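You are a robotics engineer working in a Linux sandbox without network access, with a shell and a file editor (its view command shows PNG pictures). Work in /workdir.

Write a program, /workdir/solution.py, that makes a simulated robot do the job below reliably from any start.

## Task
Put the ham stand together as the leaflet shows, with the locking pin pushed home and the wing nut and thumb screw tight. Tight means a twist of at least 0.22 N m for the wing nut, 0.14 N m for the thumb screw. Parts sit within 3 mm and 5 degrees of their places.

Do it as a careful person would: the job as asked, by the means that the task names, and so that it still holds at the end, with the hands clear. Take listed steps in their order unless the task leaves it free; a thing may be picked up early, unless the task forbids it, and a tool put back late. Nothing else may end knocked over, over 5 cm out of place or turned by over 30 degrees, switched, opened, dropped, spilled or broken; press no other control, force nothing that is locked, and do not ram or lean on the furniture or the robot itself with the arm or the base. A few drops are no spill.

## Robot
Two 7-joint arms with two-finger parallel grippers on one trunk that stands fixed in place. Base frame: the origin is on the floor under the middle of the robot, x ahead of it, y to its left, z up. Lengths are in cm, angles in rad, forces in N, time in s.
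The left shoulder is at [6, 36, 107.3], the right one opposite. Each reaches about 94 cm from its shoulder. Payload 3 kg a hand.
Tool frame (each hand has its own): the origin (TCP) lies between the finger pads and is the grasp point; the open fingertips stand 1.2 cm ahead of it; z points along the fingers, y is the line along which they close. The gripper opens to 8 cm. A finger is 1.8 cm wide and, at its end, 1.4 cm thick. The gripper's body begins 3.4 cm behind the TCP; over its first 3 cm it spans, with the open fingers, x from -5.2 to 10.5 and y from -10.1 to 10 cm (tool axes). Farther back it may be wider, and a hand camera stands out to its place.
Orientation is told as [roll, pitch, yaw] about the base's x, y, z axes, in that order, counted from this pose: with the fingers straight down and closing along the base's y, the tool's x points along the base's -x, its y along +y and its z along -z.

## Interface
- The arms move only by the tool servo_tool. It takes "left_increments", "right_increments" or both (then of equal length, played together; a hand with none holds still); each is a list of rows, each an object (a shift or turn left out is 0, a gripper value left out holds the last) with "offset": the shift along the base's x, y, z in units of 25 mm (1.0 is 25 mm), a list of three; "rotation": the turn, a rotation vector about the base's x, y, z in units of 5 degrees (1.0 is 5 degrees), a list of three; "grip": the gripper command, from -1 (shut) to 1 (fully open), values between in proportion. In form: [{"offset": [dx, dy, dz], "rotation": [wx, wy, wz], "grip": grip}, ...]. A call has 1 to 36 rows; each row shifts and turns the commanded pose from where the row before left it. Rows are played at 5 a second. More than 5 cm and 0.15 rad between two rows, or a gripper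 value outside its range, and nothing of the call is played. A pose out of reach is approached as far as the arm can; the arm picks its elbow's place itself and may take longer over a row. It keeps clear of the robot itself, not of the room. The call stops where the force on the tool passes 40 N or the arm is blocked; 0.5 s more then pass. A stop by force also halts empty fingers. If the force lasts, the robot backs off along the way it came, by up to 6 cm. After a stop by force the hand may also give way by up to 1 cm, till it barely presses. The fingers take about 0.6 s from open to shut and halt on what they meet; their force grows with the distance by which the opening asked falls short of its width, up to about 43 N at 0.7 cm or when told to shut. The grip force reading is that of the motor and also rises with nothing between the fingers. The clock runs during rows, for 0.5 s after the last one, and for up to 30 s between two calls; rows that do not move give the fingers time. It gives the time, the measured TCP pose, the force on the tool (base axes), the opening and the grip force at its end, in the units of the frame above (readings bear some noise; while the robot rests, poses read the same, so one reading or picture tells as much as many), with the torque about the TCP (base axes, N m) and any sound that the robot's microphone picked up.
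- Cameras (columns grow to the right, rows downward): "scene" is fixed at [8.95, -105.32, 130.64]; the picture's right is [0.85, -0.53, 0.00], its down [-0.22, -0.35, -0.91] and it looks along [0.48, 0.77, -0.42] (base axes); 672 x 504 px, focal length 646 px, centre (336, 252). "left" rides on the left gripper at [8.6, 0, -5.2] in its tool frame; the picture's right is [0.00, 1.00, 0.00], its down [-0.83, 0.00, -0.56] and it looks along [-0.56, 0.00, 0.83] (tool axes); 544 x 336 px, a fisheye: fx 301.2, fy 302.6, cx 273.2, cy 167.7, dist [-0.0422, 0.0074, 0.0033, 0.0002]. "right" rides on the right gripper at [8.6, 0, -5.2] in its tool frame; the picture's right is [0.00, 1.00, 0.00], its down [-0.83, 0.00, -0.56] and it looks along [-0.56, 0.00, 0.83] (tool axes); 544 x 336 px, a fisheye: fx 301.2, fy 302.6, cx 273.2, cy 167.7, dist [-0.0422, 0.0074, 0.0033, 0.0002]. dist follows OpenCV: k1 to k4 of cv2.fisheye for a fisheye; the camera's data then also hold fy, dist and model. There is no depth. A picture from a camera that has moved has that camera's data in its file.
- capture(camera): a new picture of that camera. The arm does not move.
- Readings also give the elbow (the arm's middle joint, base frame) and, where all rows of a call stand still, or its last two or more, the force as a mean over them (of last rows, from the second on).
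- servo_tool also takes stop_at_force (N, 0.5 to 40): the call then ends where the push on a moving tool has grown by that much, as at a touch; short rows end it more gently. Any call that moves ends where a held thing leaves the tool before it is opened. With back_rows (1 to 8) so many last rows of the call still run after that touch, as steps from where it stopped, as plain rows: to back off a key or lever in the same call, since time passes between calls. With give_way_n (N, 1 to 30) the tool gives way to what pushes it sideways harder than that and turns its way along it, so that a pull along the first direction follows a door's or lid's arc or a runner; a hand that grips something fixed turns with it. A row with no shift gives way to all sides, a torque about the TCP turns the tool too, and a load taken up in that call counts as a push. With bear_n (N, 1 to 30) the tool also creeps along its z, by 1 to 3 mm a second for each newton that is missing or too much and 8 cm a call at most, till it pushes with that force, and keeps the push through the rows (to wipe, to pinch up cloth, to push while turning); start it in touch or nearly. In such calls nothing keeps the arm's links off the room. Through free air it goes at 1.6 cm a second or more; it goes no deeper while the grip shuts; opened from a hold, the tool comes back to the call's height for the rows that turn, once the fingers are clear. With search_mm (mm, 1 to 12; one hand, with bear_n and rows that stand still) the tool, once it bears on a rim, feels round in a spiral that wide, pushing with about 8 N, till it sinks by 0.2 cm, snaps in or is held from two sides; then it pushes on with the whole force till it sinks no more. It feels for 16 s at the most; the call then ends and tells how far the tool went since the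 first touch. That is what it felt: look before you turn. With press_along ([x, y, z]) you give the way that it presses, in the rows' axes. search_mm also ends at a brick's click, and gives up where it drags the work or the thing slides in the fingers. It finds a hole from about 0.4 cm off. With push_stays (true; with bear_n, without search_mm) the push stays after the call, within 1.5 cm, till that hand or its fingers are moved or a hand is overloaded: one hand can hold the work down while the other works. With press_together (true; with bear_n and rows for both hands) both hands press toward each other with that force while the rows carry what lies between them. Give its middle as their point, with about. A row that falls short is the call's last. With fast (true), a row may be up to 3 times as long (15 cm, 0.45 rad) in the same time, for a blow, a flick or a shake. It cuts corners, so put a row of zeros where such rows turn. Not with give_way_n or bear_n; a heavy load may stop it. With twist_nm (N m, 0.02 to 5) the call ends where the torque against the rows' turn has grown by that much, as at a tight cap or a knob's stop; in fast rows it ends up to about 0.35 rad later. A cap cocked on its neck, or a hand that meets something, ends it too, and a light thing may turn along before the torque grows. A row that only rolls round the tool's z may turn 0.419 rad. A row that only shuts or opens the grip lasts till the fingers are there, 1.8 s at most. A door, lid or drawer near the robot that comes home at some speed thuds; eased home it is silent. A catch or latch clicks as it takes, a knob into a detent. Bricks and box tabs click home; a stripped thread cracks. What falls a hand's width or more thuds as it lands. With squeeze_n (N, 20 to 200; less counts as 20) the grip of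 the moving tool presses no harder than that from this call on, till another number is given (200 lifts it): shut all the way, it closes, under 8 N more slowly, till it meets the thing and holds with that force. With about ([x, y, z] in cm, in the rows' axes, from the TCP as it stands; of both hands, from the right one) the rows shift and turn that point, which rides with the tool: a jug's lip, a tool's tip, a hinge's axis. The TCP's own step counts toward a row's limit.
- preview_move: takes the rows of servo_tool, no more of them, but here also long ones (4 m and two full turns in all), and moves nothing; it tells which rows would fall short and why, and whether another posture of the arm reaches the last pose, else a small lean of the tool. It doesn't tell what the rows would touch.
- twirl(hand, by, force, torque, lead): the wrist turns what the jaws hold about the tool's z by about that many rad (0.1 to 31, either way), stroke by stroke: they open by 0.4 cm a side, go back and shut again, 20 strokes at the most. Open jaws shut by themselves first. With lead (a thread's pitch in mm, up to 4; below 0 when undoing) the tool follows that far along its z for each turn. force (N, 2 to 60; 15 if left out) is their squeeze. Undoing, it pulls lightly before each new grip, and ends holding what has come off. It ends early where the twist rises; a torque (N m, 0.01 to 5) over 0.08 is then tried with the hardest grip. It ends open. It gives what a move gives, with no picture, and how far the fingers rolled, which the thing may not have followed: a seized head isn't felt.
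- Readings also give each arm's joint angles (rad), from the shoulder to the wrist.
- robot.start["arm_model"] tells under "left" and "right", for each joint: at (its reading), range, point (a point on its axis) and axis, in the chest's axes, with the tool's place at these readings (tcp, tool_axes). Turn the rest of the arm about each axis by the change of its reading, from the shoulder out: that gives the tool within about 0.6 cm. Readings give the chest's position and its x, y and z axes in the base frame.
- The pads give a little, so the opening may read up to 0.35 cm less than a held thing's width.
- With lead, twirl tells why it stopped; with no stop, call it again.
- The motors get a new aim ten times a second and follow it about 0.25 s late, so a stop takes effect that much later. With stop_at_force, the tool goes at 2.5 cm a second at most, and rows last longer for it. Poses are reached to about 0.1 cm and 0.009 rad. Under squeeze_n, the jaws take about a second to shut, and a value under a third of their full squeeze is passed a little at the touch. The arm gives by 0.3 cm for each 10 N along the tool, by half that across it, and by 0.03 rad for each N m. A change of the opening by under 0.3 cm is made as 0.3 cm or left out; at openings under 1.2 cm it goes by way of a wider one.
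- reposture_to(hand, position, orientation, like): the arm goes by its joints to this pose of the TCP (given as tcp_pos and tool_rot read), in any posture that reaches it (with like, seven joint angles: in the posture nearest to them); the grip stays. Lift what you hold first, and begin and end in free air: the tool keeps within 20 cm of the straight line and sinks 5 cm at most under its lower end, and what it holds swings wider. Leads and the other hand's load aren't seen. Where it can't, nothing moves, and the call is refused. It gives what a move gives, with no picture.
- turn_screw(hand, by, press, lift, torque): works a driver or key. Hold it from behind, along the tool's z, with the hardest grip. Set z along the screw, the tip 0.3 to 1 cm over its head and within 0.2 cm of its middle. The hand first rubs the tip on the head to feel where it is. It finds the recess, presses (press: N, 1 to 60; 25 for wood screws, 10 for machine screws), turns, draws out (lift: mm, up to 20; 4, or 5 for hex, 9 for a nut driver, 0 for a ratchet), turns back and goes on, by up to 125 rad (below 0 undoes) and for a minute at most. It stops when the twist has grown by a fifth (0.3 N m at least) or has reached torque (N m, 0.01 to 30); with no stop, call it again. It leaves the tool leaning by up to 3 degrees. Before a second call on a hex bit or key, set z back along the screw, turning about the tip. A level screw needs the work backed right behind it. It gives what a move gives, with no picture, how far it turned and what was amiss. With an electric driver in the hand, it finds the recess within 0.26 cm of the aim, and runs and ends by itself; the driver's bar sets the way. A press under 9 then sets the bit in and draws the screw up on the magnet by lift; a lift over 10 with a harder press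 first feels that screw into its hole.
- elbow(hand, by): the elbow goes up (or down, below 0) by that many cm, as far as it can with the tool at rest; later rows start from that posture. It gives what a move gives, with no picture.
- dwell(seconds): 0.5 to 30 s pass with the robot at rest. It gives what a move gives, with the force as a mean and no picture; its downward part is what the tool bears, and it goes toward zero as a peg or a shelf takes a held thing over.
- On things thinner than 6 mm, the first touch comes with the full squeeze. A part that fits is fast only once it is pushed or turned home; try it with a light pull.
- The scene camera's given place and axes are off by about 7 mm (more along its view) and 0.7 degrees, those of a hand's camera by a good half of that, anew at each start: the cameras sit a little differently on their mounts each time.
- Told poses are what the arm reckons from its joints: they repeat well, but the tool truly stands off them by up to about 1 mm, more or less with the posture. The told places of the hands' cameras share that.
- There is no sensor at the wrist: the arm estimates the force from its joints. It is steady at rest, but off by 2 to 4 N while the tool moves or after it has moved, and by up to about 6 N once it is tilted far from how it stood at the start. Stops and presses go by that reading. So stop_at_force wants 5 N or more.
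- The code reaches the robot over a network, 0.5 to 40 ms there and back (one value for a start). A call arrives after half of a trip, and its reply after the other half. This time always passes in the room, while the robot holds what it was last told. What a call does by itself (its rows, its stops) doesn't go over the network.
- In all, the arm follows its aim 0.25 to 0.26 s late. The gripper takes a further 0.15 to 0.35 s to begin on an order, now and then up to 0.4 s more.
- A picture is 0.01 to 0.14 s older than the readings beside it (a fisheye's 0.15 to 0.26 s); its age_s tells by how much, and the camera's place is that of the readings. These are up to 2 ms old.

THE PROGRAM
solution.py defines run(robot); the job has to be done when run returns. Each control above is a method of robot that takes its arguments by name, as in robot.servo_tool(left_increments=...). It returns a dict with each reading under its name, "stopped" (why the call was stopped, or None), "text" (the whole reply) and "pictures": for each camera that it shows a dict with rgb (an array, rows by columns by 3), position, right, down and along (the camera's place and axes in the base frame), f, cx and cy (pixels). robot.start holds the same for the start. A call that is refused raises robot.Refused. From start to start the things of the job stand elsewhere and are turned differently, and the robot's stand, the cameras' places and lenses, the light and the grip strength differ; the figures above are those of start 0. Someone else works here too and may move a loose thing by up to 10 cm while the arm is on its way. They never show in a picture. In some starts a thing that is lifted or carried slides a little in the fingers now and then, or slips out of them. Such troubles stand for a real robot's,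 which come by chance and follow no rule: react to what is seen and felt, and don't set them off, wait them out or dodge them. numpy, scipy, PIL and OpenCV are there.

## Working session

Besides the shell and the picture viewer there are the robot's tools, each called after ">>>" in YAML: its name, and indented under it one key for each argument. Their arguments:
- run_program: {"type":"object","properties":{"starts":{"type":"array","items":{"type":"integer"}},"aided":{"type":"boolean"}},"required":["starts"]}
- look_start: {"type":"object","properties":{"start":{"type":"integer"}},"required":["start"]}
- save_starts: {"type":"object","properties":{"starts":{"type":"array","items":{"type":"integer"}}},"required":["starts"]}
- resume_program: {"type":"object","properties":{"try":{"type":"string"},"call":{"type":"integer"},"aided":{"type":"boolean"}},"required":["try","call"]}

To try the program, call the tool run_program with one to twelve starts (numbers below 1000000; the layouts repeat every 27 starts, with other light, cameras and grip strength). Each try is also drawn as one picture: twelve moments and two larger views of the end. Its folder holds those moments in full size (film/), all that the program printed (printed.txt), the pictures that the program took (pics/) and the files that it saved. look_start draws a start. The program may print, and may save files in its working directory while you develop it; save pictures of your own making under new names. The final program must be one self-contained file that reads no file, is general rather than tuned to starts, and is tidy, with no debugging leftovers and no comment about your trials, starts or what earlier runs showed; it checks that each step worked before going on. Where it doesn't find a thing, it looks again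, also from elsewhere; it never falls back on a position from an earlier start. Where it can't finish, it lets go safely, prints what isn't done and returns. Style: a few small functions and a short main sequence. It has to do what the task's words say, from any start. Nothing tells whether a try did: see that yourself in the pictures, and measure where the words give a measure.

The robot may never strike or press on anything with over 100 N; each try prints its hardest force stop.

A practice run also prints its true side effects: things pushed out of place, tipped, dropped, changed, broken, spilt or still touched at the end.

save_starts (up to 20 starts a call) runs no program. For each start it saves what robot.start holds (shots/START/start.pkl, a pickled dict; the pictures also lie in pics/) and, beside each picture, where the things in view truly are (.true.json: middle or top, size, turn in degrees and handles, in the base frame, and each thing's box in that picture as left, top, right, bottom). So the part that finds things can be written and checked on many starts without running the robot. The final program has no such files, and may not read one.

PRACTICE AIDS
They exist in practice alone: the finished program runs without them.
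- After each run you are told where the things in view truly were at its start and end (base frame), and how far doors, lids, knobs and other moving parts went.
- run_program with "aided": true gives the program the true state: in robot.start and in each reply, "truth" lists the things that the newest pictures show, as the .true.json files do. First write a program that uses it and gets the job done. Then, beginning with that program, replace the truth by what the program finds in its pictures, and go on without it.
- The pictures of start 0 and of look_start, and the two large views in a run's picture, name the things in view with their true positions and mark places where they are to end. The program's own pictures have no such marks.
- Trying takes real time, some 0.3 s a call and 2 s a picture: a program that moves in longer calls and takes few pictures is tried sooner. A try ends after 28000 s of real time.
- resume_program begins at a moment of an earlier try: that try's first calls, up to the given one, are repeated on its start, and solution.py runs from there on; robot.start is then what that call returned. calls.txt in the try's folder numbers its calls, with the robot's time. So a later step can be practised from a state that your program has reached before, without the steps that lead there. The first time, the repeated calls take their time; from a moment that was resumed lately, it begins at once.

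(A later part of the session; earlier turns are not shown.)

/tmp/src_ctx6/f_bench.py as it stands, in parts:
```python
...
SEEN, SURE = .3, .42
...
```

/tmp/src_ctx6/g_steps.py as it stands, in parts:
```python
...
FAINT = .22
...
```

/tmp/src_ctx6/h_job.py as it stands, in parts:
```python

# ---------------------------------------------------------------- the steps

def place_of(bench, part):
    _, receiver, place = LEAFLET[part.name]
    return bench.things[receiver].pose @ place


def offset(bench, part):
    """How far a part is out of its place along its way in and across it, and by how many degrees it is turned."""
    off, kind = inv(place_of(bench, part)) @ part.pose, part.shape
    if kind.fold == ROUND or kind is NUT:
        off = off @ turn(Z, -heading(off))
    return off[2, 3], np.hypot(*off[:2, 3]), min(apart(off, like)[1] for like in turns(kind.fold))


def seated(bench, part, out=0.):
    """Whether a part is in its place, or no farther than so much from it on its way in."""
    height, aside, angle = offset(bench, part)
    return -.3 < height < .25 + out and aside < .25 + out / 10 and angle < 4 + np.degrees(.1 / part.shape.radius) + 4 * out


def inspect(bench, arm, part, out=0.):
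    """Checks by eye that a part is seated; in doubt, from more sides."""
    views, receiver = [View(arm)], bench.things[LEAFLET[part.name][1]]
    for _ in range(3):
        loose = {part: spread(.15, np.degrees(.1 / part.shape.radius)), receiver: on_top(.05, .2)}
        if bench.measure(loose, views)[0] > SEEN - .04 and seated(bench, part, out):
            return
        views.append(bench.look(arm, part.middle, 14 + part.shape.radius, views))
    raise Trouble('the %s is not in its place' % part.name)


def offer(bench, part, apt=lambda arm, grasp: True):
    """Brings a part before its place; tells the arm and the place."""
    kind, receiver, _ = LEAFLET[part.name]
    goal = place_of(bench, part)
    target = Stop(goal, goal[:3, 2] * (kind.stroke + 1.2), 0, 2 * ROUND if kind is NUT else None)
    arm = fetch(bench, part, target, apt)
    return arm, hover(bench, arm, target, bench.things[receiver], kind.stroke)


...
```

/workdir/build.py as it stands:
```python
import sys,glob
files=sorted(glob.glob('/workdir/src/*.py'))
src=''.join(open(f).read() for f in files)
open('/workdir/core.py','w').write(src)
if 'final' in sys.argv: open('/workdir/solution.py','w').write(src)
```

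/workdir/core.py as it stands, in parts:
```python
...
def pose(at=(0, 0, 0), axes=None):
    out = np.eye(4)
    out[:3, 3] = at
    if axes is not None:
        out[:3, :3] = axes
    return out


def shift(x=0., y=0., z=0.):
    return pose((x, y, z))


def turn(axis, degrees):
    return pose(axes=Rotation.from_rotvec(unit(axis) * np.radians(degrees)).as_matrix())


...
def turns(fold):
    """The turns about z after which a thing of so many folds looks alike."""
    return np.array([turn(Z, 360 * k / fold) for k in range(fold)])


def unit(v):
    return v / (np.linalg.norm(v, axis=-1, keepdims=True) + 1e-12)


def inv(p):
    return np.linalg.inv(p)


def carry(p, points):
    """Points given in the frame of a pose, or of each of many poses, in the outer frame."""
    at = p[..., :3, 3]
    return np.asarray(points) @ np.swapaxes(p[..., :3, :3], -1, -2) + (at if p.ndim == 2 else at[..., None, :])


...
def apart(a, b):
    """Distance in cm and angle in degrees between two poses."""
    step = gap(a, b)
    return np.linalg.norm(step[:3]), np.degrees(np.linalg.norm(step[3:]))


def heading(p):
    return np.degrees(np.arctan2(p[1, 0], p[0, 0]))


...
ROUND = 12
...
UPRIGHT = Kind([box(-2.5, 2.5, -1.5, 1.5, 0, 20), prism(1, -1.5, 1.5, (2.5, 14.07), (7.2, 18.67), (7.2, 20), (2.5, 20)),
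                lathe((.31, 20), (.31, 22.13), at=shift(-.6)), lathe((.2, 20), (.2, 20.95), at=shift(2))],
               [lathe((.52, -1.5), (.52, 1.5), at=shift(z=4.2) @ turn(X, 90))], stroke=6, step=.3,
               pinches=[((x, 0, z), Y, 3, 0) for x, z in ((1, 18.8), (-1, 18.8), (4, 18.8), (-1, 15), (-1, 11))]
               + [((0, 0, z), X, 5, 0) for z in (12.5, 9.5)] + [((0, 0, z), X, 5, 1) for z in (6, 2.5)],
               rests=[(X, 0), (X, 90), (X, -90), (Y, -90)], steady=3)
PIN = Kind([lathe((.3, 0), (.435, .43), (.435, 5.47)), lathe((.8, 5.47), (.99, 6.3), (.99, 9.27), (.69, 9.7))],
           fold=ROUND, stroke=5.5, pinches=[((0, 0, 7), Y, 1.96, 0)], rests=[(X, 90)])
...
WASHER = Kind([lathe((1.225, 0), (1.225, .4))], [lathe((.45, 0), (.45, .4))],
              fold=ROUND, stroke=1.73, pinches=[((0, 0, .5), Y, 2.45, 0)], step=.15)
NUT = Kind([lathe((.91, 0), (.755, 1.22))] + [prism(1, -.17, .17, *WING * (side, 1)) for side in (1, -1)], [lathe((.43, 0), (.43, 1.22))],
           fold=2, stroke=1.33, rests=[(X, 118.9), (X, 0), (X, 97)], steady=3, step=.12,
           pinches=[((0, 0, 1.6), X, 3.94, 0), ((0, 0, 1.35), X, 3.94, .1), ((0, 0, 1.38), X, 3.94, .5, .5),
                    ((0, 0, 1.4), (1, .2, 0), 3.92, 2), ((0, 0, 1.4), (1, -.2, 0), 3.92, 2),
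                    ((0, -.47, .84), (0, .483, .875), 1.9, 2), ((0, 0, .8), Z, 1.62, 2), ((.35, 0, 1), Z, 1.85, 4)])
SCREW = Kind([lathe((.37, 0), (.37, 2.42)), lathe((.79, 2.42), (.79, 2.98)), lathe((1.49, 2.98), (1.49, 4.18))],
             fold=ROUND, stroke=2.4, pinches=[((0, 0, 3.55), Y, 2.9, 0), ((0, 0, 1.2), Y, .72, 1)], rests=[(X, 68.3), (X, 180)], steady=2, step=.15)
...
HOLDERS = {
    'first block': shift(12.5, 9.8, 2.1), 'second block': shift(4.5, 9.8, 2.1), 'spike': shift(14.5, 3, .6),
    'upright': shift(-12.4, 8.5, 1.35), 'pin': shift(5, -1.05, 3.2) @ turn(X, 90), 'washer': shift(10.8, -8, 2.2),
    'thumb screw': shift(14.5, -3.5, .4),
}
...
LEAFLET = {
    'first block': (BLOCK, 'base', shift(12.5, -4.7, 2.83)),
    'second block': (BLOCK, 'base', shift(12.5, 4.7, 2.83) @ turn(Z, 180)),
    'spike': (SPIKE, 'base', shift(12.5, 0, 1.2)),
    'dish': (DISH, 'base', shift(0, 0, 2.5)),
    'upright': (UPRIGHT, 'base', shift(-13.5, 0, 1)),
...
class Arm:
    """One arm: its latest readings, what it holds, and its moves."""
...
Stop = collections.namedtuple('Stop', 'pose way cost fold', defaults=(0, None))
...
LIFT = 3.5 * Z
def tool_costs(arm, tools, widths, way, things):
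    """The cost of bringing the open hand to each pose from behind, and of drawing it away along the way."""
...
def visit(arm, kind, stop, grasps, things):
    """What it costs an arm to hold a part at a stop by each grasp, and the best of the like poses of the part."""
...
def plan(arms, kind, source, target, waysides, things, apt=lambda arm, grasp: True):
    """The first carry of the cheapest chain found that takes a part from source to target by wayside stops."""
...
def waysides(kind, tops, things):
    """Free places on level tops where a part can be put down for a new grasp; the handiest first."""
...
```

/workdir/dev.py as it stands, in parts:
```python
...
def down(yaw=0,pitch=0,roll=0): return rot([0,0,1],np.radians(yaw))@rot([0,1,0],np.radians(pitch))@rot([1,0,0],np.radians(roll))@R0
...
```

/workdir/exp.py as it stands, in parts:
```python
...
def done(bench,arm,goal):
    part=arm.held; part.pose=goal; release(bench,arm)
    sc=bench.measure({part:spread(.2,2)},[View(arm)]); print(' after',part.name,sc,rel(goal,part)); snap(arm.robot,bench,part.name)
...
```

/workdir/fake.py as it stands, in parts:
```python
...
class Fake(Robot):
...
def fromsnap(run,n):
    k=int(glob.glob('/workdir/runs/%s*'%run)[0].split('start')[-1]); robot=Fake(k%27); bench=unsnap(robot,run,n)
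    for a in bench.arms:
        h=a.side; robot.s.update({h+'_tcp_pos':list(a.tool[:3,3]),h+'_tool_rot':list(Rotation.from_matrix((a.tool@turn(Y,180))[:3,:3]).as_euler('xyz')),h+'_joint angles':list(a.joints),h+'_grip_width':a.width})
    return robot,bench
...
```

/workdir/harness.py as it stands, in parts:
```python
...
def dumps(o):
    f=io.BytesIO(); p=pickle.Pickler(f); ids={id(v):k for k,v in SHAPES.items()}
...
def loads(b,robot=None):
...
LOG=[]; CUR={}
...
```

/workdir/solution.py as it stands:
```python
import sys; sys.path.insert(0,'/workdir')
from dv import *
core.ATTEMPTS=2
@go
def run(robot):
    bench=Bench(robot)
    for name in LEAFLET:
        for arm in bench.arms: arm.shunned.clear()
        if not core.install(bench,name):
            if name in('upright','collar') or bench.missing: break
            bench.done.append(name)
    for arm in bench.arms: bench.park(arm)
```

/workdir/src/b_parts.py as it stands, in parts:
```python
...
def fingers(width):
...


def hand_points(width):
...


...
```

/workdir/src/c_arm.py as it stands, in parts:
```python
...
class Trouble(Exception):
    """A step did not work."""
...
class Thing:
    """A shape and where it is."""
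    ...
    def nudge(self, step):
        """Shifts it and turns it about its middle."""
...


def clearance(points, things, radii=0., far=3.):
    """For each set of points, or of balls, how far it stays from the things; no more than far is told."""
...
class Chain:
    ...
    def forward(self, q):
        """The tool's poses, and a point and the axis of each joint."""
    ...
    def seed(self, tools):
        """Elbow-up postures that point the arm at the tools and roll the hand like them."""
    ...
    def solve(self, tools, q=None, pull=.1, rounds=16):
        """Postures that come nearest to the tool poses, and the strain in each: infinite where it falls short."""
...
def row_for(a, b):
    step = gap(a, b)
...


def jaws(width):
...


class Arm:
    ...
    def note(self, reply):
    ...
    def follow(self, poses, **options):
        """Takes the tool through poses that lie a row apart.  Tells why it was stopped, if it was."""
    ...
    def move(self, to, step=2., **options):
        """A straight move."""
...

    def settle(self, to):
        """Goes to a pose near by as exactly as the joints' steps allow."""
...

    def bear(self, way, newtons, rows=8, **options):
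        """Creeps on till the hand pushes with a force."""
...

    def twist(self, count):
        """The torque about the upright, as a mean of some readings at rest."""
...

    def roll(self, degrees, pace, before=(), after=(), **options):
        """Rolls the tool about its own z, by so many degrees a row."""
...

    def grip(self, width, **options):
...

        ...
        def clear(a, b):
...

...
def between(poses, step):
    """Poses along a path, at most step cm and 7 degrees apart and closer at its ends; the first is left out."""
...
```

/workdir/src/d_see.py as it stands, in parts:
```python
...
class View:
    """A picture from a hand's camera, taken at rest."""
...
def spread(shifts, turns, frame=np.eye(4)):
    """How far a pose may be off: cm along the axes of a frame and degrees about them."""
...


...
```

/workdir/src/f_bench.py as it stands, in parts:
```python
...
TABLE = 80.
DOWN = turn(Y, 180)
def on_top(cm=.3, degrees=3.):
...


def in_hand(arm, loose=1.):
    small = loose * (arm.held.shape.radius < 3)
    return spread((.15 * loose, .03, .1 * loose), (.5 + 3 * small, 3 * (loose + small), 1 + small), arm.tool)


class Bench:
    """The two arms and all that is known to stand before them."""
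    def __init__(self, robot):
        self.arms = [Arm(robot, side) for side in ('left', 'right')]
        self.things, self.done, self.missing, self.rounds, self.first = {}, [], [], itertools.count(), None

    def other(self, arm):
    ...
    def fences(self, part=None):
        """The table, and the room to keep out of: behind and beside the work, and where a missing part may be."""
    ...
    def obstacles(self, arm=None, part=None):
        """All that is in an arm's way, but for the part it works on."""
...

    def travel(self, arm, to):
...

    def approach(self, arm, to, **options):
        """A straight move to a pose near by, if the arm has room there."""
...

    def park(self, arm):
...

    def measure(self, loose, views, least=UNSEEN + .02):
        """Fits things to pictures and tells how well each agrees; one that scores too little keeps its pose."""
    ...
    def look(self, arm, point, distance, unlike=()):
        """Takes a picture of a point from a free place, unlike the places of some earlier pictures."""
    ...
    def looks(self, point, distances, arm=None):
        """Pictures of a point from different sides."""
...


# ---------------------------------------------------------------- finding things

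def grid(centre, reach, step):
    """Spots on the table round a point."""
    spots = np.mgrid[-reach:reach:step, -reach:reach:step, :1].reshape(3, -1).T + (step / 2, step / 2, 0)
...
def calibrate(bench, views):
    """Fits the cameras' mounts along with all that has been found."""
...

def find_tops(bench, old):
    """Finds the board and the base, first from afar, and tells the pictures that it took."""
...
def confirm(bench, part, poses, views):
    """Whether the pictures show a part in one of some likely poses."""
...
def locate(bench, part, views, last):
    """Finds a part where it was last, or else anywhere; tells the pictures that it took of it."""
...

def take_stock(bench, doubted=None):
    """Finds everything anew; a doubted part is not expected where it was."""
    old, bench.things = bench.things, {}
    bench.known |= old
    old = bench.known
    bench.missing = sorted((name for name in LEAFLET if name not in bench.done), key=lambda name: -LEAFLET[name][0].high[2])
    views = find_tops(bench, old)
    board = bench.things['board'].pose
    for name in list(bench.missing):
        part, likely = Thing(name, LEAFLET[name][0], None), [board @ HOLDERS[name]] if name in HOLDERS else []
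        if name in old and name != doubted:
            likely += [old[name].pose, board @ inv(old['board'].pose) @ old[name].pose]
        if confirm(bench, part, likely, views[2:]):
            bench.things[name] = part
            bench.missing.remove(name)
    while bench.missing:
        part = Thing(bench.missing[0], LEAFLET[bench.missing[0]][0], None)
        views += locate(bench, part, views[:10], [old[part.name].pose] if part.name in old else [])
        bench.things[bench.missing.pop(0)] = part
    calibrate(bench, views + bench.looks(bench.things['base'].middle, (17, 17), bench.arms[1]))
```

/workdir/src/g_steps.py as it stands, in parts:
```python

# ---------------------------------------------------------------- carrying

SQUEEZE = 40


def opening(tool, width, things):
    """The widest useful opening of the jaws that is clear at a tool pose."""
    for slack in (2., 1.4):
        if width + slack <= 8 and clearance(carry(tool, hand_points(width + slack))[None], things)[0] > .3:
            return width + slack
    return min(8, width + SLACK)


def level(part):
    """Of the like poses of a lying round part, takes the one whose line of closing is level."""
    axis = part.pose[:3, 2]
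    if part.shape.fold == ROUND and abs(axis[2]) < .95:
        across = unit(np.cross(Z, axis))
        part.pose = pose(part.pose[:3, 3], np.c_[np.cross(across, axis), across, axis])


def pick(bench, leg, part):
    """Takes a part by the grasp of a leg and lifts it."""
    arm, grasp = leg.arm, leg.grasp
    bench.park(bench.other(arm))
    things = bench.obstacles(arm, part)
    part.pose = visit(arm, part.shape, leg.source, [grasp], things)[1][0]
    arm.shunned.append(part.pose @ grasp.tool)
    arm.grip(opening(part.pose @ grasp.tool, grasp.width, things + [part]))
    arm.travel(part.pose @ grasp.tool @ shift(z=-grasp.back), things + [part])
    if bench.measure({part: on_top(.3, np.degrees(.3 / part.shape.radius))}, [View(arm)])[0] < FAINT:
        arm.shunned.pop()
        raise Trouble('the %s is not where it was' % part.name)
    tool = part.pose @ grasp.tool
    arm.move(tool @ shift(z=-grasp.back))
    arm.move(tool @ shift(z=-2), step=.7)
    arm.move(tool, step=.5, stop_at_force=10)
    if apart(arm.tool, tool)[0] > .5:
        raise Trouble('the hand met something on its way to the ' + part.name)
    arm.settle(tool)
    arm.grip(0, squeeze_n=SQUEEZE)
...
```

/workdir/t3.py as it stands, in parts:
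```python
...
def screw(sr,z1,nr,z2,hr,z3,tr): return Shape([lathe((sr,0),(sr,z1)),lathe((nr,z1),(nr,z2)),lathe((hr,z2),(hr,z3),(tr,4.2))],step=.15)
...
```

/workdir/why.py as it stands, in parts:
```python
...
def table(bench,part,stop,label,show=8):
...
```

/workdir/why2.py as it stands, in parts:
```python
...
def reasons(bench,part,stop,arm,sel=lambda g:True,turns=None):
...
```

```bash
cd /workdir && python - <<'E'
s=open('src/f_bench.py').read()
i=s.index('def take_stock')
s=s[:i]+'''def review(bench, views):
    """Looks closely at the newest part of the stand, and strikes off those that are no longer in their places."""
    newest = bench.things[bench.done[-1] if bench.done else 'base']
    views = views + bench.looks(newest.middle, (17, 17), bench.arms[1])
    scores = dict(zip(bench.things, calibrate(bench, views)))
    for name in list(bench.done):
        if scores[name] < FAINT or not seated(bench, bench.things[name]):
            bench.done.remove(name)
            raise Trouble('the %s is out of its place' % name)


def take_stock(bench, doubted):
    """Finds everything anew; a doubted part is not expected where it was."""
    old, bench.things = bench.known | bench.things, {}
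    bench.known, bench.missing = old, sorted(bench.to_do(), key=lambda name: -LEAFLET[name][0].high[2])
    views = find_tops(bench, old)
    board = bench.things['board'].pose
    for name in list(bench.missing):
        part, likely = Thing(name, LEAFLET[name][0], None), [board @ HOLDERS[name]] if name in HOLDERS else []
        if name in old and name != doubted:
            likely += [old[name].pose, board @ inv(old['board'].pose) @ old[name].pose]
        if confirm(bench, part, likely, views[2:]):
            bench.things[name] = part
            bench.missing.remove(name)
    while bench.missing:
        part = Thing(bench.missing[0], LEAFLET[bench.missing[0]][0], None)
        views += locate(bench, part, views[:10], [old[part.name].pose] if part.name in old else [])
        bench.things[bench.missing.pop(0)] = part
    review(bench, views)
'''
s=s.replace('''        self.things, self.done, self.missing, self.rounds, self.first = {}, [], [], itertools.count(), None
''','''        self.things, self.known, self.done, self.missing = {}, {}, [], []
        self.rounds, self.first = itertools.count(), None

    def to_do(self):
        return [name for name in LEAFLET if name not in self.done]
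''')
s=s.replace('''

# ---------------------------------------------------------------- finding things
''','''

def place_of(bench, part):
    _, receiver, place = LEAFLET[part.name]
    return bench.things[receiver].pose @ place


def offset(bench, part):
    """How far a part is out of its place along its way in and across it, and by how many degrees it is turned."""
    off, kind = inv(place_of(bench, part)) @ part.pose, part.shape
    if kind.fold == ROUND or kind is NUT:
        off = off @ turn(Z, -heading(off))
    return off[2, 3], np.hypot(*off[:2, 3]), min(apart(off, like)[1] for like in turns(kind.fold))


def seated(bench, part, out=0.):
    """Whether a part is in its place, or no farther than so much from it on its way in."""
    height, aside, angle = offset(bench, part)
    return -.3 < height < .25 + out and aside < .25 + out / 10 and angle < 4 + np.degrees(.1 / part.shape.radius) + 4 * out


# ---------------------------------------------------------------- finding things
''')
s=s.replace('''def in_hand(arm, loose=1.):''','''def in_place(thing):
    """The spread of something that should have stayed where it was seen."""
    return spread((.1, .1, .04), .4) if thing.name in LEAFLET else on_top(.1, .4)


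def in_hand(arm, loose=1.):''')
open('src/f_bench.py','w').write(s)
open('src/g_steps.py','w').write('''

# ---------------------------------------------------------------- carrying

def opening(tool, width, things):
    """The opening of the jaws round a width that leaves most room on both sides of the fingers."""
    def tightness(wide):
        return np.exp(-clearance(carry(tool, hand_points(wide))[:, None], things, far=1.) / .15).sum() - wide / 100

    return min(np.minimum(8, width + np.array([.6, .8, 1.1, 1.5, 2])), key=tightness)


def level(part):
    """Of the like poses of a lying round part, takes the one whose line of closing is level."""
    axis = part.pose[:3, 2]
    if part.shape.fold == ROUND and abs(axis[2]) < .95:
        across = unit(np.cross(Z, axis))
        part.pose = pose(part.pose[:3, 3], np.c_[np.cross(across, axis), across, axis])


def seize(bench, arm, part, grasp):
    """Shuts the jaws on a part, after a look at it from close by."""
    things = bench.obstacles(arm)
    arm.grip(opening(part.pose @ grasp.tool, grasp.width, things))
    arm.travel(part.pose @ grasp.tool @ shift(z=-grasp.back), things)
    if bench.measure({part: on_top(.25, np.degrees(.25 / part.shape.radius))}, [View(arm)])[0] < FAINT:
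        raise Trouble('the %s is not where it was' % part.name)
    tool = part.pose @ grasp.tool
    arm.shunned.append(tool)
    bench.approach(arm, tool @ shift(z=-grasp.back))
    arm.move(tool @ shift(z=-2), step=.7)
    arm.move(tool, step=.5, stop_at_force=10)
    if apart(arm.tool, tool)[0] > .5:
        raise Trouble('the hand met something on its way to the ' + part.name)
    arm.settle(tool)
    arm.grip(0, squeeze_n=200)
    if abs(arm.width + .08 - grasp.width) > .4:
        raise Trouble('the jaws missed the ' + part.name)


def take(bench, leg, part):
    """Takes hold of a part by the grasp of a leg."""
    arm, grasp = leg.arm, leg.grasp
    bench.park(bench.other(arm))
    part.pose = visit(arm, part.shape, leg.source, [grasp], bench.obstacles(arm, part))[1][0]
    seize(bench, arm, part, grasp)
    arm.held, arm.hold, arm.leg = part, inv(arm.tool) @ part.pose, leg._replace(source=Stop(part.pose, LIFT))
    arm.hold[1, 3] -= (arm.hold @ grasp.tool)[1, 3]


def pick(bench, leg, part):
    take(bench, leg, part)
    leg.arm.move(shift(*leg.source.way) @ leg.arm.tool, step=.7)
    bench.measure({part: in_hand(leg.arm)}, [View(leg.arm)])


def withdraw(bench, arm, part):
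    """Opens the jaws and draws the hand back from a part."""
    arm.held = None
    arm.grip(opening(arm.tool, arm.width + .1, bench.obstacles(arm)))
    points = carry(inv(arm.tool) @ part.pose, part.shape.skin)
    arm.move(arm.tool @ shift(z=min(-3.5, points[abs(points[:, 0]) < 2.2, 2].min(initial=0) - 2.5)), step=1)


def align(bench, arm, receiver, place, way):
    """Moves the held part to a way before a place on a receiver, by the look of both; tells that place."""
    part = arm.held
    for loose in (1.2, .5):
        views = [View(arm)]
        held, taker = bench.measure({part: in_hand(arm, loose), receiver: in_place(receiver)}, views)
        if held < SEEN:
            bench.measure({part: in_hand(arm, 4)}, views, SURE - .04)
        if taker < FAINT:
            raise Trouble('the %s is not where it was' % receiver.name)
        bench.approach(arm, shift(*way) @ receiver.pose @ place @ inv(arm.hold), step=.5)
    return receiver.pose @ place


def hover(bench, arm, stop, receiver, over):
    """Brings the held part so far over a stop and tells where it is to go."""
    place = inv(receiver.pose) @ visit(arm, arm.held.shape, stop, [arm.leg.grasp], bench.obstacles(arm))[1][0]
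    bench.travel(arm, shift(*stop.way) @ receiver.pose @ place @ inv(arm.hold))
    return align(bench, arm, receiver, place, unit(stop.way) * (over + .3))


def lower(arm, goal, over):
    """Lowers the held part to a pose, feeling round if it lands on a rim."""
    def height():
        return (arm.held.pose - goal)[2, 3]

    arm.settle(shift(z=over + .2) @ goal @ inv(arm.hold))
    if arm.move(shift(z=-.1) @ goal @ inv(arm.hold), step=.2, stop_at_force=6):
        arm.bear(-Z, 5)
        if height() > max(.4, over - .5):
            arm.bear(-Z, 6, rows=2, search_mm=3)
        if height() > .3:
            arm.move(shift(z=-.1 - height()) @ arm.tool, step=.2, stop_at_force=8)
    if height() > .45:
        arm.move(shift(z=over + 1 - height()) @ arm.tool, step=.4)
        raise Trouble('the %s does not go down' % arm.held.name)


def put_down(bench, arm, stop):
    """Leaves the held part at a stop on the board, the base or the table, and sees how it has come to rest."""
    part = arm.held
    top = min((bench.things[name] for name in ('board', 'base')), key=lambda top: clearance(stop.pose[None, None, :3, 3], [top], far=50.))
    over = part.shape.stroke if part.name in HOLDERS and apart(stop.pose, top.pose @ HOLDERS[part.name])[0] < .5 else .3
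    lower(arm, hover(bench, arm, stop, top, over), over)
    withdraw(bench, arm, part)
    if bench.measure({part: spread((.2, .2, .1), np.degrees(.2 / part.shape.radius))}, [View(arm)])[0] < SEEN + .04:
        locate(bench, part, [], [part.pose])


def stops_for(bench, part):
    """Where a part can wait."""
    board, base = bench.things['board'], bench.things['base']
    tops = [(board, [(x, y, 1.4) for x in (-14, -7, 0, 7, 14) for y in (-11, -4, 3)]),
            (base, [(x, y, 2.8) for x in (-18, -8, 0, 8) for y in (-5.6, 5.6)] + [(0, 0, 2.55), (8, 0, 2.8)])]
    holder = [Stop(board.pose @ HOLDERS[part.name], LIFT, 2)] if part.shape in (SCREW, PIN) else []
    return holder + waysides(part.shape, tops, bench.obstacles(None, part))


def make_room(bench, part, target, leg_for):
    """Moves a loose part away that keeps the hands from a part or from its target."""
    points = np.vstack([carry(at, part.shape.skin) for at in (part.pose, target.pose)])[None]
    loose = [bench.things[name] for name in bench.to_do() if name != part.name]
    for other in sorted(loose, key=lambda other: clearance(points, [other], far=30.))[:3]:
        rest = [thing for thing in bench.obstacles(None, part) if thing is not other]
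        if leg_for(rest).arm:
            level(other)
            ghosts = [(Thing('', other.shape, stop.pose), stop) for stop in stops_for(bench, other)]
            for ghost, stop in sorted(ghosts, key=lambda pair: pair[1].cost - clearance(points, pair[:1], far=16.)[0] / 4):
                leg = plan(bench.arms, other.shape, Stop(other.pose, LIFT), stop, [], bench.obstacles(None, other))
                if leg.arm and leg_for(rest + [ghost]).arm:
                    pick(bench, leg, other)
                    return put_down(bench, leg.arm, stop)
    raise Trouble('there is no way to grasp the %s and carry it to its place' % part.name)


def fetch(bench, part, target, apt):
    """Gets a part into a hand by a grasp that suits its target, with stops on the way if need be; tells the arm."""
    def leg_for(things):
        return plan(bench.arms, part.shape, Stop(part.pose, LIFT), target, stops_for(bench, part), things, apt)

    for _ in range(5):
        level(part)
        leg = leg_for(bench.obstacles(None, part))
        if not leg.arm:
            make_room(bench, part, target, leg_for)
            continue
        pick(bench, leg, part)
        if leg.target is target:
            return leg.arm
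        put_down(bench, leg.arm, leg.target)
    raise Trouble('the %s gets no nearer to its place' % part.name)
''')
open('src/h_job.py','w').write('''

# ---------------------------------------------------------------- the steps

PITCH = .125
TIGHT = .36


def inspect(bench, arm, part, out=0.):
    """Checks by eye that a part is seated; in doubt, from more sides."""
    views, receiver = [View(arm)], bench.things[LEAFLET[part.name][1]]
    while True:
        found, start = [], part.pose
        for part.pose in start @ turns(12)[:6 if part.shape is NUT else 1]:
            loose = spread(.15, np.degrees(.1 / part.shape.radius) * np.array([1, 1, 4 if part.shape is NUT else 1]))
            found.append((bench.measure({part: loose, receiver: on_top(.05, .2)}, views)[0], part.pose))
        score, part.pose = max(found, key=lambda guess: guess[0])
        if score > SEEN and seated(bench, part, out):
            return
        if len(views) == 3:
            raise Trouble('the %s is not in its place' % part.name)
        views.append(bench.look(arm, part.middle, 14 + part.shape.radius, views))


def target_of(bench, part):
    """The stop at which a part is let go: its place, but the washer falls the last bit down its stud."""
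    kind, goal = part.shape, place_of(bench, part)
    return Stop(goal @ shift(z=.35 * (kind is WASHER)), goal[:3, 2] * (kind.stroke + 1.2), 0, 2 * ROUND if kind is NUT else None)


def offer(bench, part, apt=lambda arm, grasp: True):
    """Brings a part before its place; tells the arm and the place."""
    target = target_of(bench, part)
    arm = fetch(bench, part, target, apt)
    return arm, hover(bench, arm, target, bench.things[LEAFLET[part.name][1]], part.shape.stroke)


def stand_in(bench, part):
    """Stands a part in or on the part that takes it."""
    if not seated(bench, part):
        arm, goal = offer(bench, part)
        lower(arm, goal, part.shape.stroke)
        part.pose = goal @ shift(z=(inv(goal) @ place_of(bench, part))[2, 3])
        withdraw(bench, arm, part)
        inspect(bench, arm, part)


def base_path(bench):
    """Poses by which the base slides to the near edge and turns its socket to the board; none if it stands well."""
    board, base = bench.first[0], bench.things['base'].pose
    (x, y, _), start = carry(inv(board), base[:3, 3]), (heading(inv(board) @ base) + 45) % 360 - 45
    if 'upright' in bench.done or abs(start) < 15 and np.linalg.norm((base @ KEY)[:2, 3] - bench.arms[1].chain.points[0, :2]) < FAR:
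        return []
    count = int(max(abs(start) / 2.5, abs(y - NEAR) / .7, abs(x - 40) / .2)) + 2
    share = np.linspace(0, 1, count)
    return [board @ shift(x + (40 - x) * min(1, 6 * k), y + (NEAR - y) * min(1, k * max(1, abs(start) / 45)), 0) @ turn(Z, start * (1 - k)) for k in share]


KEY = shift(-13.5, 0, 6.75)
FAR, NEAR = 78., -7.6


def slide_base(bench, path):
    """Slides the base along a path with the fingers as a key in its socket, and watches how it follows."""
    base, arm = bench.things['base'], bench.arms[1]
    key = min((KEY @ turn(Z, yaw) @ DOWN for yaw in (90, -90)), key=lambda key: arm.chain.solve(path @ key)[1].max())
    bench.park(bench.other(arm))
    arm.grip(2)
    bench.travel(arm, shift(z=4) @ base.pose @ key)
    if bench.measure({base: on_top()}, [View(arm)])[0] < SEEN:
        raise Trouble('the base is not where it was')
    arm.settle(shift(z=2) @ base.pose @ key)
    if arm.move(base.pose @ key, step=.3, stop_at_force=8):
        raise Trouble('the fingers do not go into the socket')
    hold = key
    for piece in np.array_split(np.array(path[1:] + path[-1:] * 8), len(path) // 8 + 2):
        stopped = arm.follow(between([arm.tool, *piece @ hold], .7))
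        views, found = [View(arm)], []
        for lag in range(-24, 25, 6):
            base.pose = arm.tool @ inv(KEY @ turn(Z, lag) @ inv(KEY) @ key)
            found.append((bench.measure({base: on_top(.4, 3)}, views)[0], base.pose))
        score, base.pose = max(found, key=lambda guess: guess[0])
        if stopped or score < SEEN:
            raise Trouble('the base does not slide')
        hold = pose((inv(base.pose) @ arm.tool)[:3, 3] * (1, 1, 0) + KEY[2, 3] * Z) @ turn(Z, heading(inv(base.pose) @ arm.tool @ DOWN)) @ DOWN
    arm.move(base.pose @ key, step=.3)
    arm.move(shift(z=4) @ arm.tool, step=.7)


def hold_down(bench, helper, keep_out):
    """Takes the upright by its head and presses the stand down on the table."""
    upright = bench.things['upright']
    grasps = [grasp for grasp in UPRIGHT.grasps if grasp.tool[2, 3] > 14]
    costs = visit(helper, UPRIGHT, Stop(upright.pose, Z), grasps, bench.obstacles(helper, upright) + keep_out)[0]
    if np.isinf(costs.min()):
        raise Trouble('the %s hand finds no room to hold the stand' % helper.side)
    seize(bench, helper, upright, grasps[costs.argmin()])
    helper.bear(-Z, 18, rows=10, push_stays=True)


def lock(bench, pin):
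    """Pushes the pin home with the left hand while the right one holds the stand."""
    if seated(bench, pin):
        return
    (arm, helper), base, begun = bench.arms, bench.things['base'], seated(bench, pin, PIN.stroke - 1)
    if begun:
        level(pin)
        leg = plan([arm], PIN, Stop(pin.pose, Z / 10), target_of(bench, pin)._replace(way=Z / 10), [], bench.obstacles(None, pin))
        if not leg.arm:
            raise Trouble('there is no way to grasp the pin')
        take(bench, leg, pin)
    else:
        offer(bench, pin, lambda hand, grasp: hand is arm)
    way, body = place_of(bench, pin)[:3, 2], arm.body()
    place = LEAFLET['pin'][2] @ turn(Z, heading(inv(place_of(bench, pin)) @ pin.pose))
    hold_down(bench, helper, [Thing(body.name, body.shape, shift(*-k * way) @ body.pose) for k in (3, offset(bench, pin)[0] + .5)])
    if not begun:
        goal = align(bench, arm, base, place, way * (PIN.stroke + .3))
        arm.settle(goal @ shift(z=PIN.stroke + .2) @ inv(arm.hold))
    for force in (10, 16, 22, 27):
        arm.bear(-way, force, rows=25 if offset(bench, pin)[0] > .5 else 8)
        if offset(bench, pin)[0] > 2.5 and force < 20:
            arm.bear(-way, force, rows=2, search_mm=3)
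    if offset(bench, pin)[0] > 2.5:
        arm.move(base.pose @ place @ shift(z=PIN.stroke + 1.5) @ inv(arm.hold), step=.3)
        raise Trouble('the pin does not go in')
    withdraw(bench, arm, pin)
    withdraw(bench, helper, bench.things['upright'])
    inspect(bench, arm, pin)


def turning_room(bench, part, reach, counts):
    """The arm that can best turn a part from above, its tool's pose on the seat as a stroke begins, and the stroke in degrees."""
    tools, options = np.array([shift(z=reach) @ turn(Z, -yaw) @ DOWN for yaw in range(0, 360, 10)]), []
    for arm in bench.arms:
        widths = np.full(len(tools), part.shape.grasps[0].width + .7)
        costs = tool_costs(arm, place_of(bench, part) @ tools, widths, Z * part.shape.stroke, bench.obstacles(None, part))
        for first, count in itertools.product(range(len(tools)), counts):
            options.append((np.roll(costs, -first)[:count + 1].max() + 25 / count, arm, tools[first], 10 * count))
    cost, *best = min(options, key=lambda option: option[0])
    if np.isinf(cost):
        raise Trouble('no hand has room to turn the ' + part.name)
    return best


def straddle(bench, arm, part, first, width):
    """Brings the open jaws round a part that stands on its thread, in line with that."""
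    def tool(above=0.):
        return place_of(bench, part) @ shift(z=max(0, offset(bench, part)[0]) + above) @ first

    receiver = bench.things[LEAFLET[part.name][1]]
    bench.park(bench.other(arm))
    arm.grip(width)
    bench.travel(arm, tool(3))
    if bench.measure({receiver: in_place(receiver)}, [View(arm)])[0] < FAINT:
        raise Trouble('the %s is not where it was' % receiver.name)
    bench.approach(arm, tool(), step=.7)
    return tool


def stroke(arm, arc, pace, idle):
    """Grips and turns through an arc, in small steps once the twist rises; tells whether it got tight."""
    start, twists, before = arm.tool, [0, 0], [jaws(0)]
    for _ in range(30):
        left, rising = arc - (heading(inv(start) @ arm.tool) + 30) % 360 + 30, twists[-1] > TIGHT / 2
        if left < 4 or min(twists[-2:]) > TIGHT:
            break
        if arm.roll(min(left, 4 if rising else arc), pace, before, squeeze_n=34, twist_nm=TIGHT) or rising:
            twists.append(arm.twist(2) - np.median(idle))
        before = []
    return min(twists[-2:]) > TIGHT


def spin_on(bench, nut):
    """Sets the wing nut on the stud and turns it down, stroke by stroke, till it is tight."""
    if not seated(bench, nut, NUT.stroke - .2):
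        arm, goal = offer(bench, nut)
        arm.settle(goal @ shift(z=NUT.stroke + .2) @ inv(arm.hold))
        arm.bear(-Z, 5, rows=10)
        withdraw(bench, arm, nut)
        inspect(bench, arm, nut, NUT.stroke - .2)
    (arm, first, arc), idle, width = turning_room(bench, nut, 1.7, (6, 8, 10)), [], NUT.grasps[0].width + 1.5
    tool = straddle(bench, arm, nut, first, width)
    for count in range(round(360 * (offset(bench, nut)[0] / PITCH + 3) / arc * 1.3)):
        idle.append(arm.twist(1 if count else 4))
        if stroke(arm, arc, 20 if offset(bench, nut)[0] > .3 else 7, idle):
            withdraw(bench, arm, nut)
            return inspect(bench, arm, nut)
        turned = (heading(inv(tool()) @ arm.tool) + 30) % 360 - 30
        nut.pose = nut.pose @ shift(z=-min(PITCH * turned / 360, offset(bench, nut)[0]))
        arm.roll(-turned, 22, [jaws(width)], [row_for(arm.tool @ turn(Z, -turned), tool())])
    raise Trouble('the wing nut does not get tight')


def start_thread(bench, arm, screw):
    """Turns the held screw into its boss as far as the wrist goes; tells whether it then stands a light pull."""
    def turned(degrees):
        axis = place_of(bench, screw)
        return [axis @ turn(Z, -k) @ inv(axis) @ arm.tool for k in np.linspace(0, degrees, int(abs(degrees) / 8) + 2)[1:]]

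    arm.follow(turned(np.degrees(arm.chain.low[6] - arm.joints[6])))
    collar = bench.things['collar']
    goal = align(bench, arm, collar, LEAFLET[screw.name][2] @ turn(Z, heading(inv(place_of(bench, screw)) @ screw.pose)), Z * (SCREW.stroke + .3))
    arm.settle(goal @ shift(z=SCREW.stroke + .2) @ inv(arm.hold))
    arm.bear(-Z, 6, rows=8)
    arm.follow(turned(min(280, np.degrees(arm.chain.high[6] - arm.joints[6]))), bear_n=6, press_along=[0, 0, -1])
    return arm.move(shift(z=.8) @ arm.tool, step=.1, stop_at_force=12)


def drive_in(bench, screw):
    """Starts the thumb screw in the collar and turns it down till it is tight."""
    if not seated(bench, screw, SCREW.stroke - .2):
        arm, _ = offer(bench, screw, lambda arm, grasp: grasp.tool[2, 2] < -.99)
        if not any(start_thread(bench, arm, screw) for _ in range(4)):
            raise Trouble('the thumb screw does not take')
        withdraw(bench, arm, screw)
        inspect(bench, arm, screw, SCREW.stroke - .2)
    arm, first, _ = turning_room(bench, screw, 3.75, (20,))
    straddle(bench, arm, screw, first @ turn(Z, 100), 4.2)
    for _ in range(12):
        reply = arm.note(arm.robot.twirl(hand=arm.side, by=31, force=20, torque=.3, lead=10 * PITCH))
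        if 'twist' in reply['text']:
            break
    screw.pose = place_of(bench, screw)
    withdraw(bench, arm, screw)
    inspect(bench, arm, screw)


STEPS = {PIN: lock, NUT: spin_on, SCREW: drive_in}


# ---------------------------------------------------------------- the job

ATTEMPTS = 5


def shed(bench, arm):
    """Puts what a hand holds back where it was, or else down at a free stop, or else just down."""
    part, grasp = arm.held, arm.leg.grasp._replace(tool=inv(arm.hold))
    arm.leg = arm.leg._replace(grasp=grasp)
    stops = (stop for stop in [arm.leg.source] + stops_for(bench, part)
             if visit(arm, part.shape, stop, [grasp], bench.obstacles(arm))[0][0] < np.inf)
    for stop in itertools.islice(stops, 3):
        with contextlib.suppress(Trouble):
            put_down(bench, arm, stop)
        if not arm.held:
            return
    with contextlib.suppress(NoWay):
        bench.travel(arm, shift(*LIFT) @ arm.leg.source.pose @ inv(arm.hold))
    arm.move(shift(z=TABLE - carry(part.pose, part.shape.corners)[:, 2].min()) @ arm.tool, step=.3, stop_at_force=6)


def let_go(bench):
    """After trouble: frees the hands and draws them back."""
    for arm in sorted(bench.arms, key=lambda arm: bool(arm.held)):
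        with contextlib.suppress(Trouble, arm.robot.Refused):
            if arm.held:
                shed(bench, arm)
        arm.held = None
        if arm.tool[2, 3] < TABLE + 34:
            arm.grip(opening(arm.tool, arm.width, bench.known.values()))
            arm.move(arm.tool @ shift(z=-3.5), step=.7, stop_at_force=15)


def install(bench, name):
    STEPS.get(LEAFLET[name][0], stand_in)(bench, bench.things[name])
    bench.done.append(name)
    for arm in bench.arms:
        arm.shunned.clear()


def work(bench, doubted):
    """Looks at everything and does what is left; tells whether nothing was."""
    take_stock(bench, doubted)
    left, path = bench.to_do(), base_path(bench)
    if path:
        slide_base(bench, path)
    else:
        for name in left:
            install(bench, name)
    return not left


def run(robot):
    bench, rounds, doubted = Bench(robot), collections.Counter(), None
    while rounds[len(bench.done)] < ATTEMPTS:
        rounds[len(bench.done)] += 1
        try:
            if work(bench, doubted):
                break
            doubted = None
        except (Trouble, robot.Refused) as trouble:
            print('Trouble:', trouble)
            doubted = next(iter(bench.to_do()), None)
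            let_go(bench)
    for arm in bench.arms:
        with contextlib.suppress(Trouble, KeyError):
            bench.park(arm)
    print('Not done: ' + ', '.join(bench.to_do()) if bench.to_do() else 'The ham stand is together.')
''')
E
python build.py && python -c "import core"
```

```text
(no output)
```

```bash
cd /workdir && sed -i 's/for lag in range(-24, 25, 6):/for lag in sorted(range(-24, 25, 6), key=abs):/' src/h_job.py && python build.py && cat > t15.py <<'E'
"offline: the whole job on the kinematic stand-in.  t15.py all|fir,sec LAYOUTS ; env FAR, NOISE"
from fake import *
import contextlib,warnings; warnings.simplefilter('ignore')
core.rough_fit=lambda*a:0
core.FAR=float(os.environ.get('FAR',core.FAR)); NOISE=int(os.environ.get('NOISE',1))
def wrap(name,pre=None,post=None):
    f=getattr(core,name)
    def g(*a,**k):
        if pre: pre(*a,**k)
        r=f(*a,**k)
        return post and post(r,*a,**k) or r
    setattr(core,name,g)
def say(t): CUR['txt']+=t
tilt=lambda arm:np.degrees(np.arccos(-arm.tool[2,2].clip(-1,1)))
wrap('seize',lambda bench,arm,part,grasp:setattr(arm.robot,'want',grasp.width))
wrap('pick',lambda bench,leg,part:say(leg.arm.side[0]+('[%s]'%part.name[:3] if part.name!=CUR['name'] else '')),lambda r,bench,leg,part:say('%.0f%s'%(tilt(leg.arm),'(%.0f)'%leg.cost if leg.cost>7 else '')))
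wrap('slide_base',lambda *a:say(' SLIDE'))
wrap('hold_down',None,lambda r,bench,arm,t:say('H%.0f'%tilt(arm)))
wrap('turning_room',None,lambda r,*a:say('T%s%d'%(r[0].side[0],r[2])))
def started(r,bench,arm,screw): arm.move(shift(z=2.1-offset(bench,screw)[0])@arm.tool); return True
wrap('start_thread',None,started)
Fake.twirl=lambda s,**k:dict(s.s,stopped=None,text='twist')
def bear(arm,way,n,**k):
    if arm.held and arm.held.shape is NUT: arm.move(shift(z=-.7)@arm.tool)
    if arm.held and arm.held.shape is PIN: arm.move(shift(*way*offset(CUR['bench'],arm.held)[0])@arm.tool)
Arm.bear=bear
Arm.twist=lambda arm,n:1. if n==2 else 0
_roll=Arm.roll
def roll(arm,deg,*a,**k):
    _roll(arm,deg,*a,**k); b=CUR['bench']; p=b.things[CUR['name']]; CUR['strokes']+=deg>0
    if CUR['strokes']>2: p.pose=place_of(b,p); return 'torque'
Arm.roll=roll
for s in map(int,sys.argv[2:]):
    robot=Fake(s); bench=Bench(robot); t0=time.time(); CUR.update(txt='',s=s,bench=bench); seed(bench,s); bench.fences()
    rng=np.random.default_rng(s+100*NOISE)
    if NOISE:
        for t in bench.things.values(): t.nudge(rng.normal(size=6)*((.05,.05,.03,.005,.005,.01) if t.name in LEAFLET else (.05,.05,.02,0,0,.002)))
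    for n in ['base']+list(LEAFLET):
        CUR.update(name=n,strokes=0)
        for attempt in range(2):
          try:
            if n=='base': base_path(bench) and core.slide_base(bench,base_path(bench))
            elif n[:3] in sys.argv[1] or sys.argv[1]=='all': say(' '+n[:3]+':'); install(bench,n)
            break
          except Trouble as e:
            say('FAIL(%s@%s)'%(str(e)[:40],'/'.join(f.name for f in traceback.extract_tb(sys.exc_info()[2])[2:] if f.name not in 'g')))
            open('/tmp/fail_%d_%s.pkl'%(s,n[:3]),'wb').write(dumps((bench,robot.s))); let_go(bench)
            if 'no way to grasp' in str(e): break
        if n!='base' and n not in bench.done: bench.things[n].pose=place_of(bench,bench.things[n]); bench.done.append(n)
    for a in bench.arms: bench.park(a)
    print(s,'%.0fs'%(time.time()-t0),CUR['txt'],flush=True); LOG.clear()
E
export OMP_NUM_THREADS=1; (FAR=99 timeout 560 python t15.py all 0 2 8 > /tmp/o1 2>&1 &); FAR=99 timeout 560 python t15.py all 10 1 19; sleep 15; cat /tmp/o1
```

```text
10 48s  fir:l45(10) sec:l0r0 spi:r15 dis:l15 upr:l14 pin:l30(8)H30 col:l15 was:r0 win:l15Tr80FAIL(the wing nut does not get tight@spin_on) win:Tr80FAIL(the wing nut does not get tight@spin_on) thu:FAIL(there is no way to grasp the thumb screw@drive_in/offer/fetch/make_room)
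1 169s  fir:r0 sec:r15 spi:r0 dis:r1 upr:r45 pin:l30(9)H30 col:r0 was:r1 win:FAIL(there is no way to grasp the wing nut an@spin_on/offer/fetch/make_room) thu:r0Tr200
19 110s  fir:l15(8)r0 sec:l15r0 spi:r15 dis:l15r0 upr:FAIL(there is no way to grasp the upright and@stand_in/offer/fetch/make_room) pin:l30(10)H0 col:l30 was:l30(11) win:l13l7FAIL(no hand has room to turn the wing nut@spin_on/turning_room) win:FAIL(no hand has room to turn the wing nut@spin_on/turning_room) thu:FAIL(there is no way to grasp the thumb screw@drive_in/offer/fetch/make_room)
0 81s  fir:l15 sec:l0r0 spi:r1 dis:l0 upr:l0 pin:l30l30(13)FAIL(the right hand finds no room to hold the@lock/hold_down) pin:l0(9)l30FAIL(the right hand finds no room to hold the@lock/hold_down) col:l0 was:r0 win:l28(8)Tr80FAIL(the wing nut does not get tight@spin_on) win:Tr80FAIL(the wing nut does not get tight@spin_on) thu:l0FAIL(the thumb screw is not in its place@drive_in/inspect) thu:l1Tr200
2 109s  SLIDE fir:l15 sec:r45 spi:r1 dis:l1 upr:l15 pin:l30(8)H30 col:l1 was:r0 win:r25(21)l7Tr80FAIL(the wing nut does not get tight@spin_on) win:Tr80FAIL(the wing nut does not get tight@spin_on) thu:l0FAIL(the thumb screw is not in its place@drive_in/inspect) thu:l1Tr200
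8 138s  fir:r30(10) sec:l[upr]1l15FAIL(the left arm finds no free way@stand_in/offer/fetch/put_down/hover/travel/travel/route) sec:l15r15 spi:l15r0FAIL(the right arm finds no free way@stand_in/offer/hover/travel/travel/route) spi:r0FAIL(the right arm finds no free way@stand_in/offer/hover/travel/travel/route) dis:r15FAIL(the right arm finds no free way@stand_in/offer/hover/travel/travel/route) dis:l15FAIL(the left arm finds no free way@stand_in/offer/fetch/put_down/hover/travel/travel/route) upr:r15 pin:l30(10)H30 col:r30 was:r0 win:l28(7)Tr80FAIL(the wing nut does not get tight@spin_on) win:Tr80FAIL(the wing nut does not get tight@spin_on) thu:l8r0Tr200
```

```bash
cd /workdir && sed -i 's/^    _roll(arm,deg,\*a,\*\*k); b=/    _roll(arm,min(deg,10) if CUR["strokes"]>2 else deg,*a,**k); b=/' t15.py && cat > x2.py <<'E'
"x2.py FAILFILE|RUN:N PART [sl sr tl tr]: why a plan fails"
from why2 import *
def load(a):
    if ':' in a: return fromsnap(a.split(':')[0],int(a.split(':')[1]))[1]
    robot=Fake(int(a.split('_')[0])); bench,robot.s=loads(open('/tmp/fail_%s.pkl'%a,'rb').read(),robot); return bench
if __name__=='__main__':
    bench=load(sys.argv[1]); part=bench.things[sys.argv[2]]; level(part); a,b=Stop(part.pose,LIFT),target_of(bench,part)
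    print(a.pose[:3,3].round(1),a.pose[:3,2].round(2),'local',carry(inv(bench.things['board'].pose),a.pose[:3,3]).round(1),b.pose[:3,3].round(1),[ (x.chain.forward(x.joints[None])[2][0,6]@x.tool[:3,2]).round(1) for x in bench.arms])
    table(bench,part,a,'src'); table(bench,part,b,'tgt'); st=stops_for(bench,part); print(len(st),'stops')
    for w in sys.argv[3:]: print(w); reasons(bench,part,dict(s=a,t=b,h=st[0])[w[0]],bench.arms[w[1]=='r'])
E
python x2.py 10_thu 'thumb screw' sr hr; python x2.py 1_win 'wing nut' sl
```

```text
[59.2  6.2 81.7] [-0.54  0.84 -0.08] local [ 20.8 -12.3   1.7] [ 73.   -6.9 106.5] [np.float64(-1.0), np.float64(1.0)]
  src left 
  src right 
  tgt left +y-90:4 +y-75:3 +y-60:1 +y-45:1 +y-30:1 +y-15:0 +y15:0 +y30:1 +y45:1 +y60:1 +y75:2 +y90:3
  tgt right +y-90:4 +y-75:2 +y-60:1 +y-45:1 +y-30:1 +y-15:0 +y0:0 +y15:0 +y30:1 +y45:1 +y60:1 +y75:2 +y90:2
182 stops
sr
    ('y', 0.0, -0.1, -1.0) [0.9 0.  3.6] ['boa-0.3']
    ('y', -0.1, 0.2, -1.0) [0.9 0.  3.3] ['boa-0.4']
    ('y', 0.2, -0.3, -0.9) [0.9 0.  3.8] ['boa-0.5']
    ('y', 0.5, 0.2, -0.9) [-0.9  0.   3.5] ['f0-0.5']
    ('y', -0.2, 0.4, -0.9) [0.3 0.  3.4] ['boa-0.5']
    ('y', 0.4, -0.6, -0.7) [-0.3  0.   3.8] ['boa-0.6']
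    ('y', 0.3, -0.5, -0.8) [-0.3  0.   3.7] ['boa-0.6']
    ('y', 0.3, 0.4, -0.9) [0.9 0.  3.3] ['f0-0.6']
    ('y', 0.6, -0.0, -0.8) [0.9 0.  3.8] ['f0-0.7']
    ('y', 0.1, 0.6, -0.8) [0.8 0.  3.1] ['f0-0.9']
hr
    ('y', 0.0, 0.0, -1.0) [0.  0.  3.9] []
    ('y', -0.1, 0.2, -1.0) [0.1 0.  3.9] []
    ('y', 0.1, -0.2, -1.0) [0.1 0.  3.9] []
    ('y', 0.2, -0.1, -1.0) [0.1 0.  3.9] []
    ('y', 0.3, -0.0, -1.0) [0.1 0.  3.9] []
    ('y', 0.2, 0.1, -1.0) [0.1 0.  3.9] []
    ('y', 0.1, 0.2, -1.0) [0.1 0.  3.9] []
    ('y', 0.4, -0.3, -0.9) [0.2 0.  3.9] []
    ('y', 0.5, -0.0, -0.9) [0.2 0.  3.9] []
    ('y', 0.4, 0.2, -0.9) [0.3 0.  4.2] []
[69.6 20.9 82.6] [ 0.09 -0.88 -0.47] local [-13.8   3.    2.6] [ 70.2 -19.8 101.8] [np.float64(-1.0), np.float64(1.0)]
  src left 
  src right 
  tgt left +x-90:3 +x-75:2 +x-74:4 +x-60:1 +x-58:3 +x-45:1 +x-43:3 +x-30:1 +x-28:3 +x28:3 +x30:1 +x43:4 +x45:1 +x58:3 +x60:1 +x74:4 +x75:2 +x90:3
  tgt right +x-90:3 +x-75:3 +x-74:5 +x-60:2 +x-58:4 +x-45:1 +x-43:3 +x-30:1 +x-28:3 +x-15:0 +x-14:2 +x0:0 +x14:2 +x15:0 +x28:3 +x30:1 +x43:3 +x45:1 +x58:3 +x60:1 +x74:4 +x75:2 +x90:2
448 stops
sl
    ('z', -0.0, -0.0, -1.0) [0.  0.4 0.4] ['boa0.1']
    ('z', 0.3, 0.0, -1.0) [-0.2  0.3  0.4] ['boa-0.1']
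    ('z', -0.3, -0.0, -1.0) [0.2 0.3 0.4] ['boa-0.1']
    ('z', -0.5, -0.1, -0.9) [0.5 0.3 0.4] ['boa-0.3']
    ('x', -0.1, 0.7, -0.7) [0.  0.9 1.8] ['boa-0.4']
    ('x', -0.0, 0.5, -0.9) [ 0.  -0.9  1.6] ['boa-0.4']
    ('x', 0.2, -0.0, -1.0) [ 0.2 -0.8  0.9] ['boa-0.4']
    ('x', -0.1, 0.8, -0.5) [0.  0.8 2.1] ['boa-0.5']
    ('x', -0.0, 0.2, -1.0) [ 0.  -0.4  1.5] ['boa-0.5']
    ('x', 0.0, -0.0, -1.0) [ 0.  -0.3  1.4] ['boa-0.5']
```

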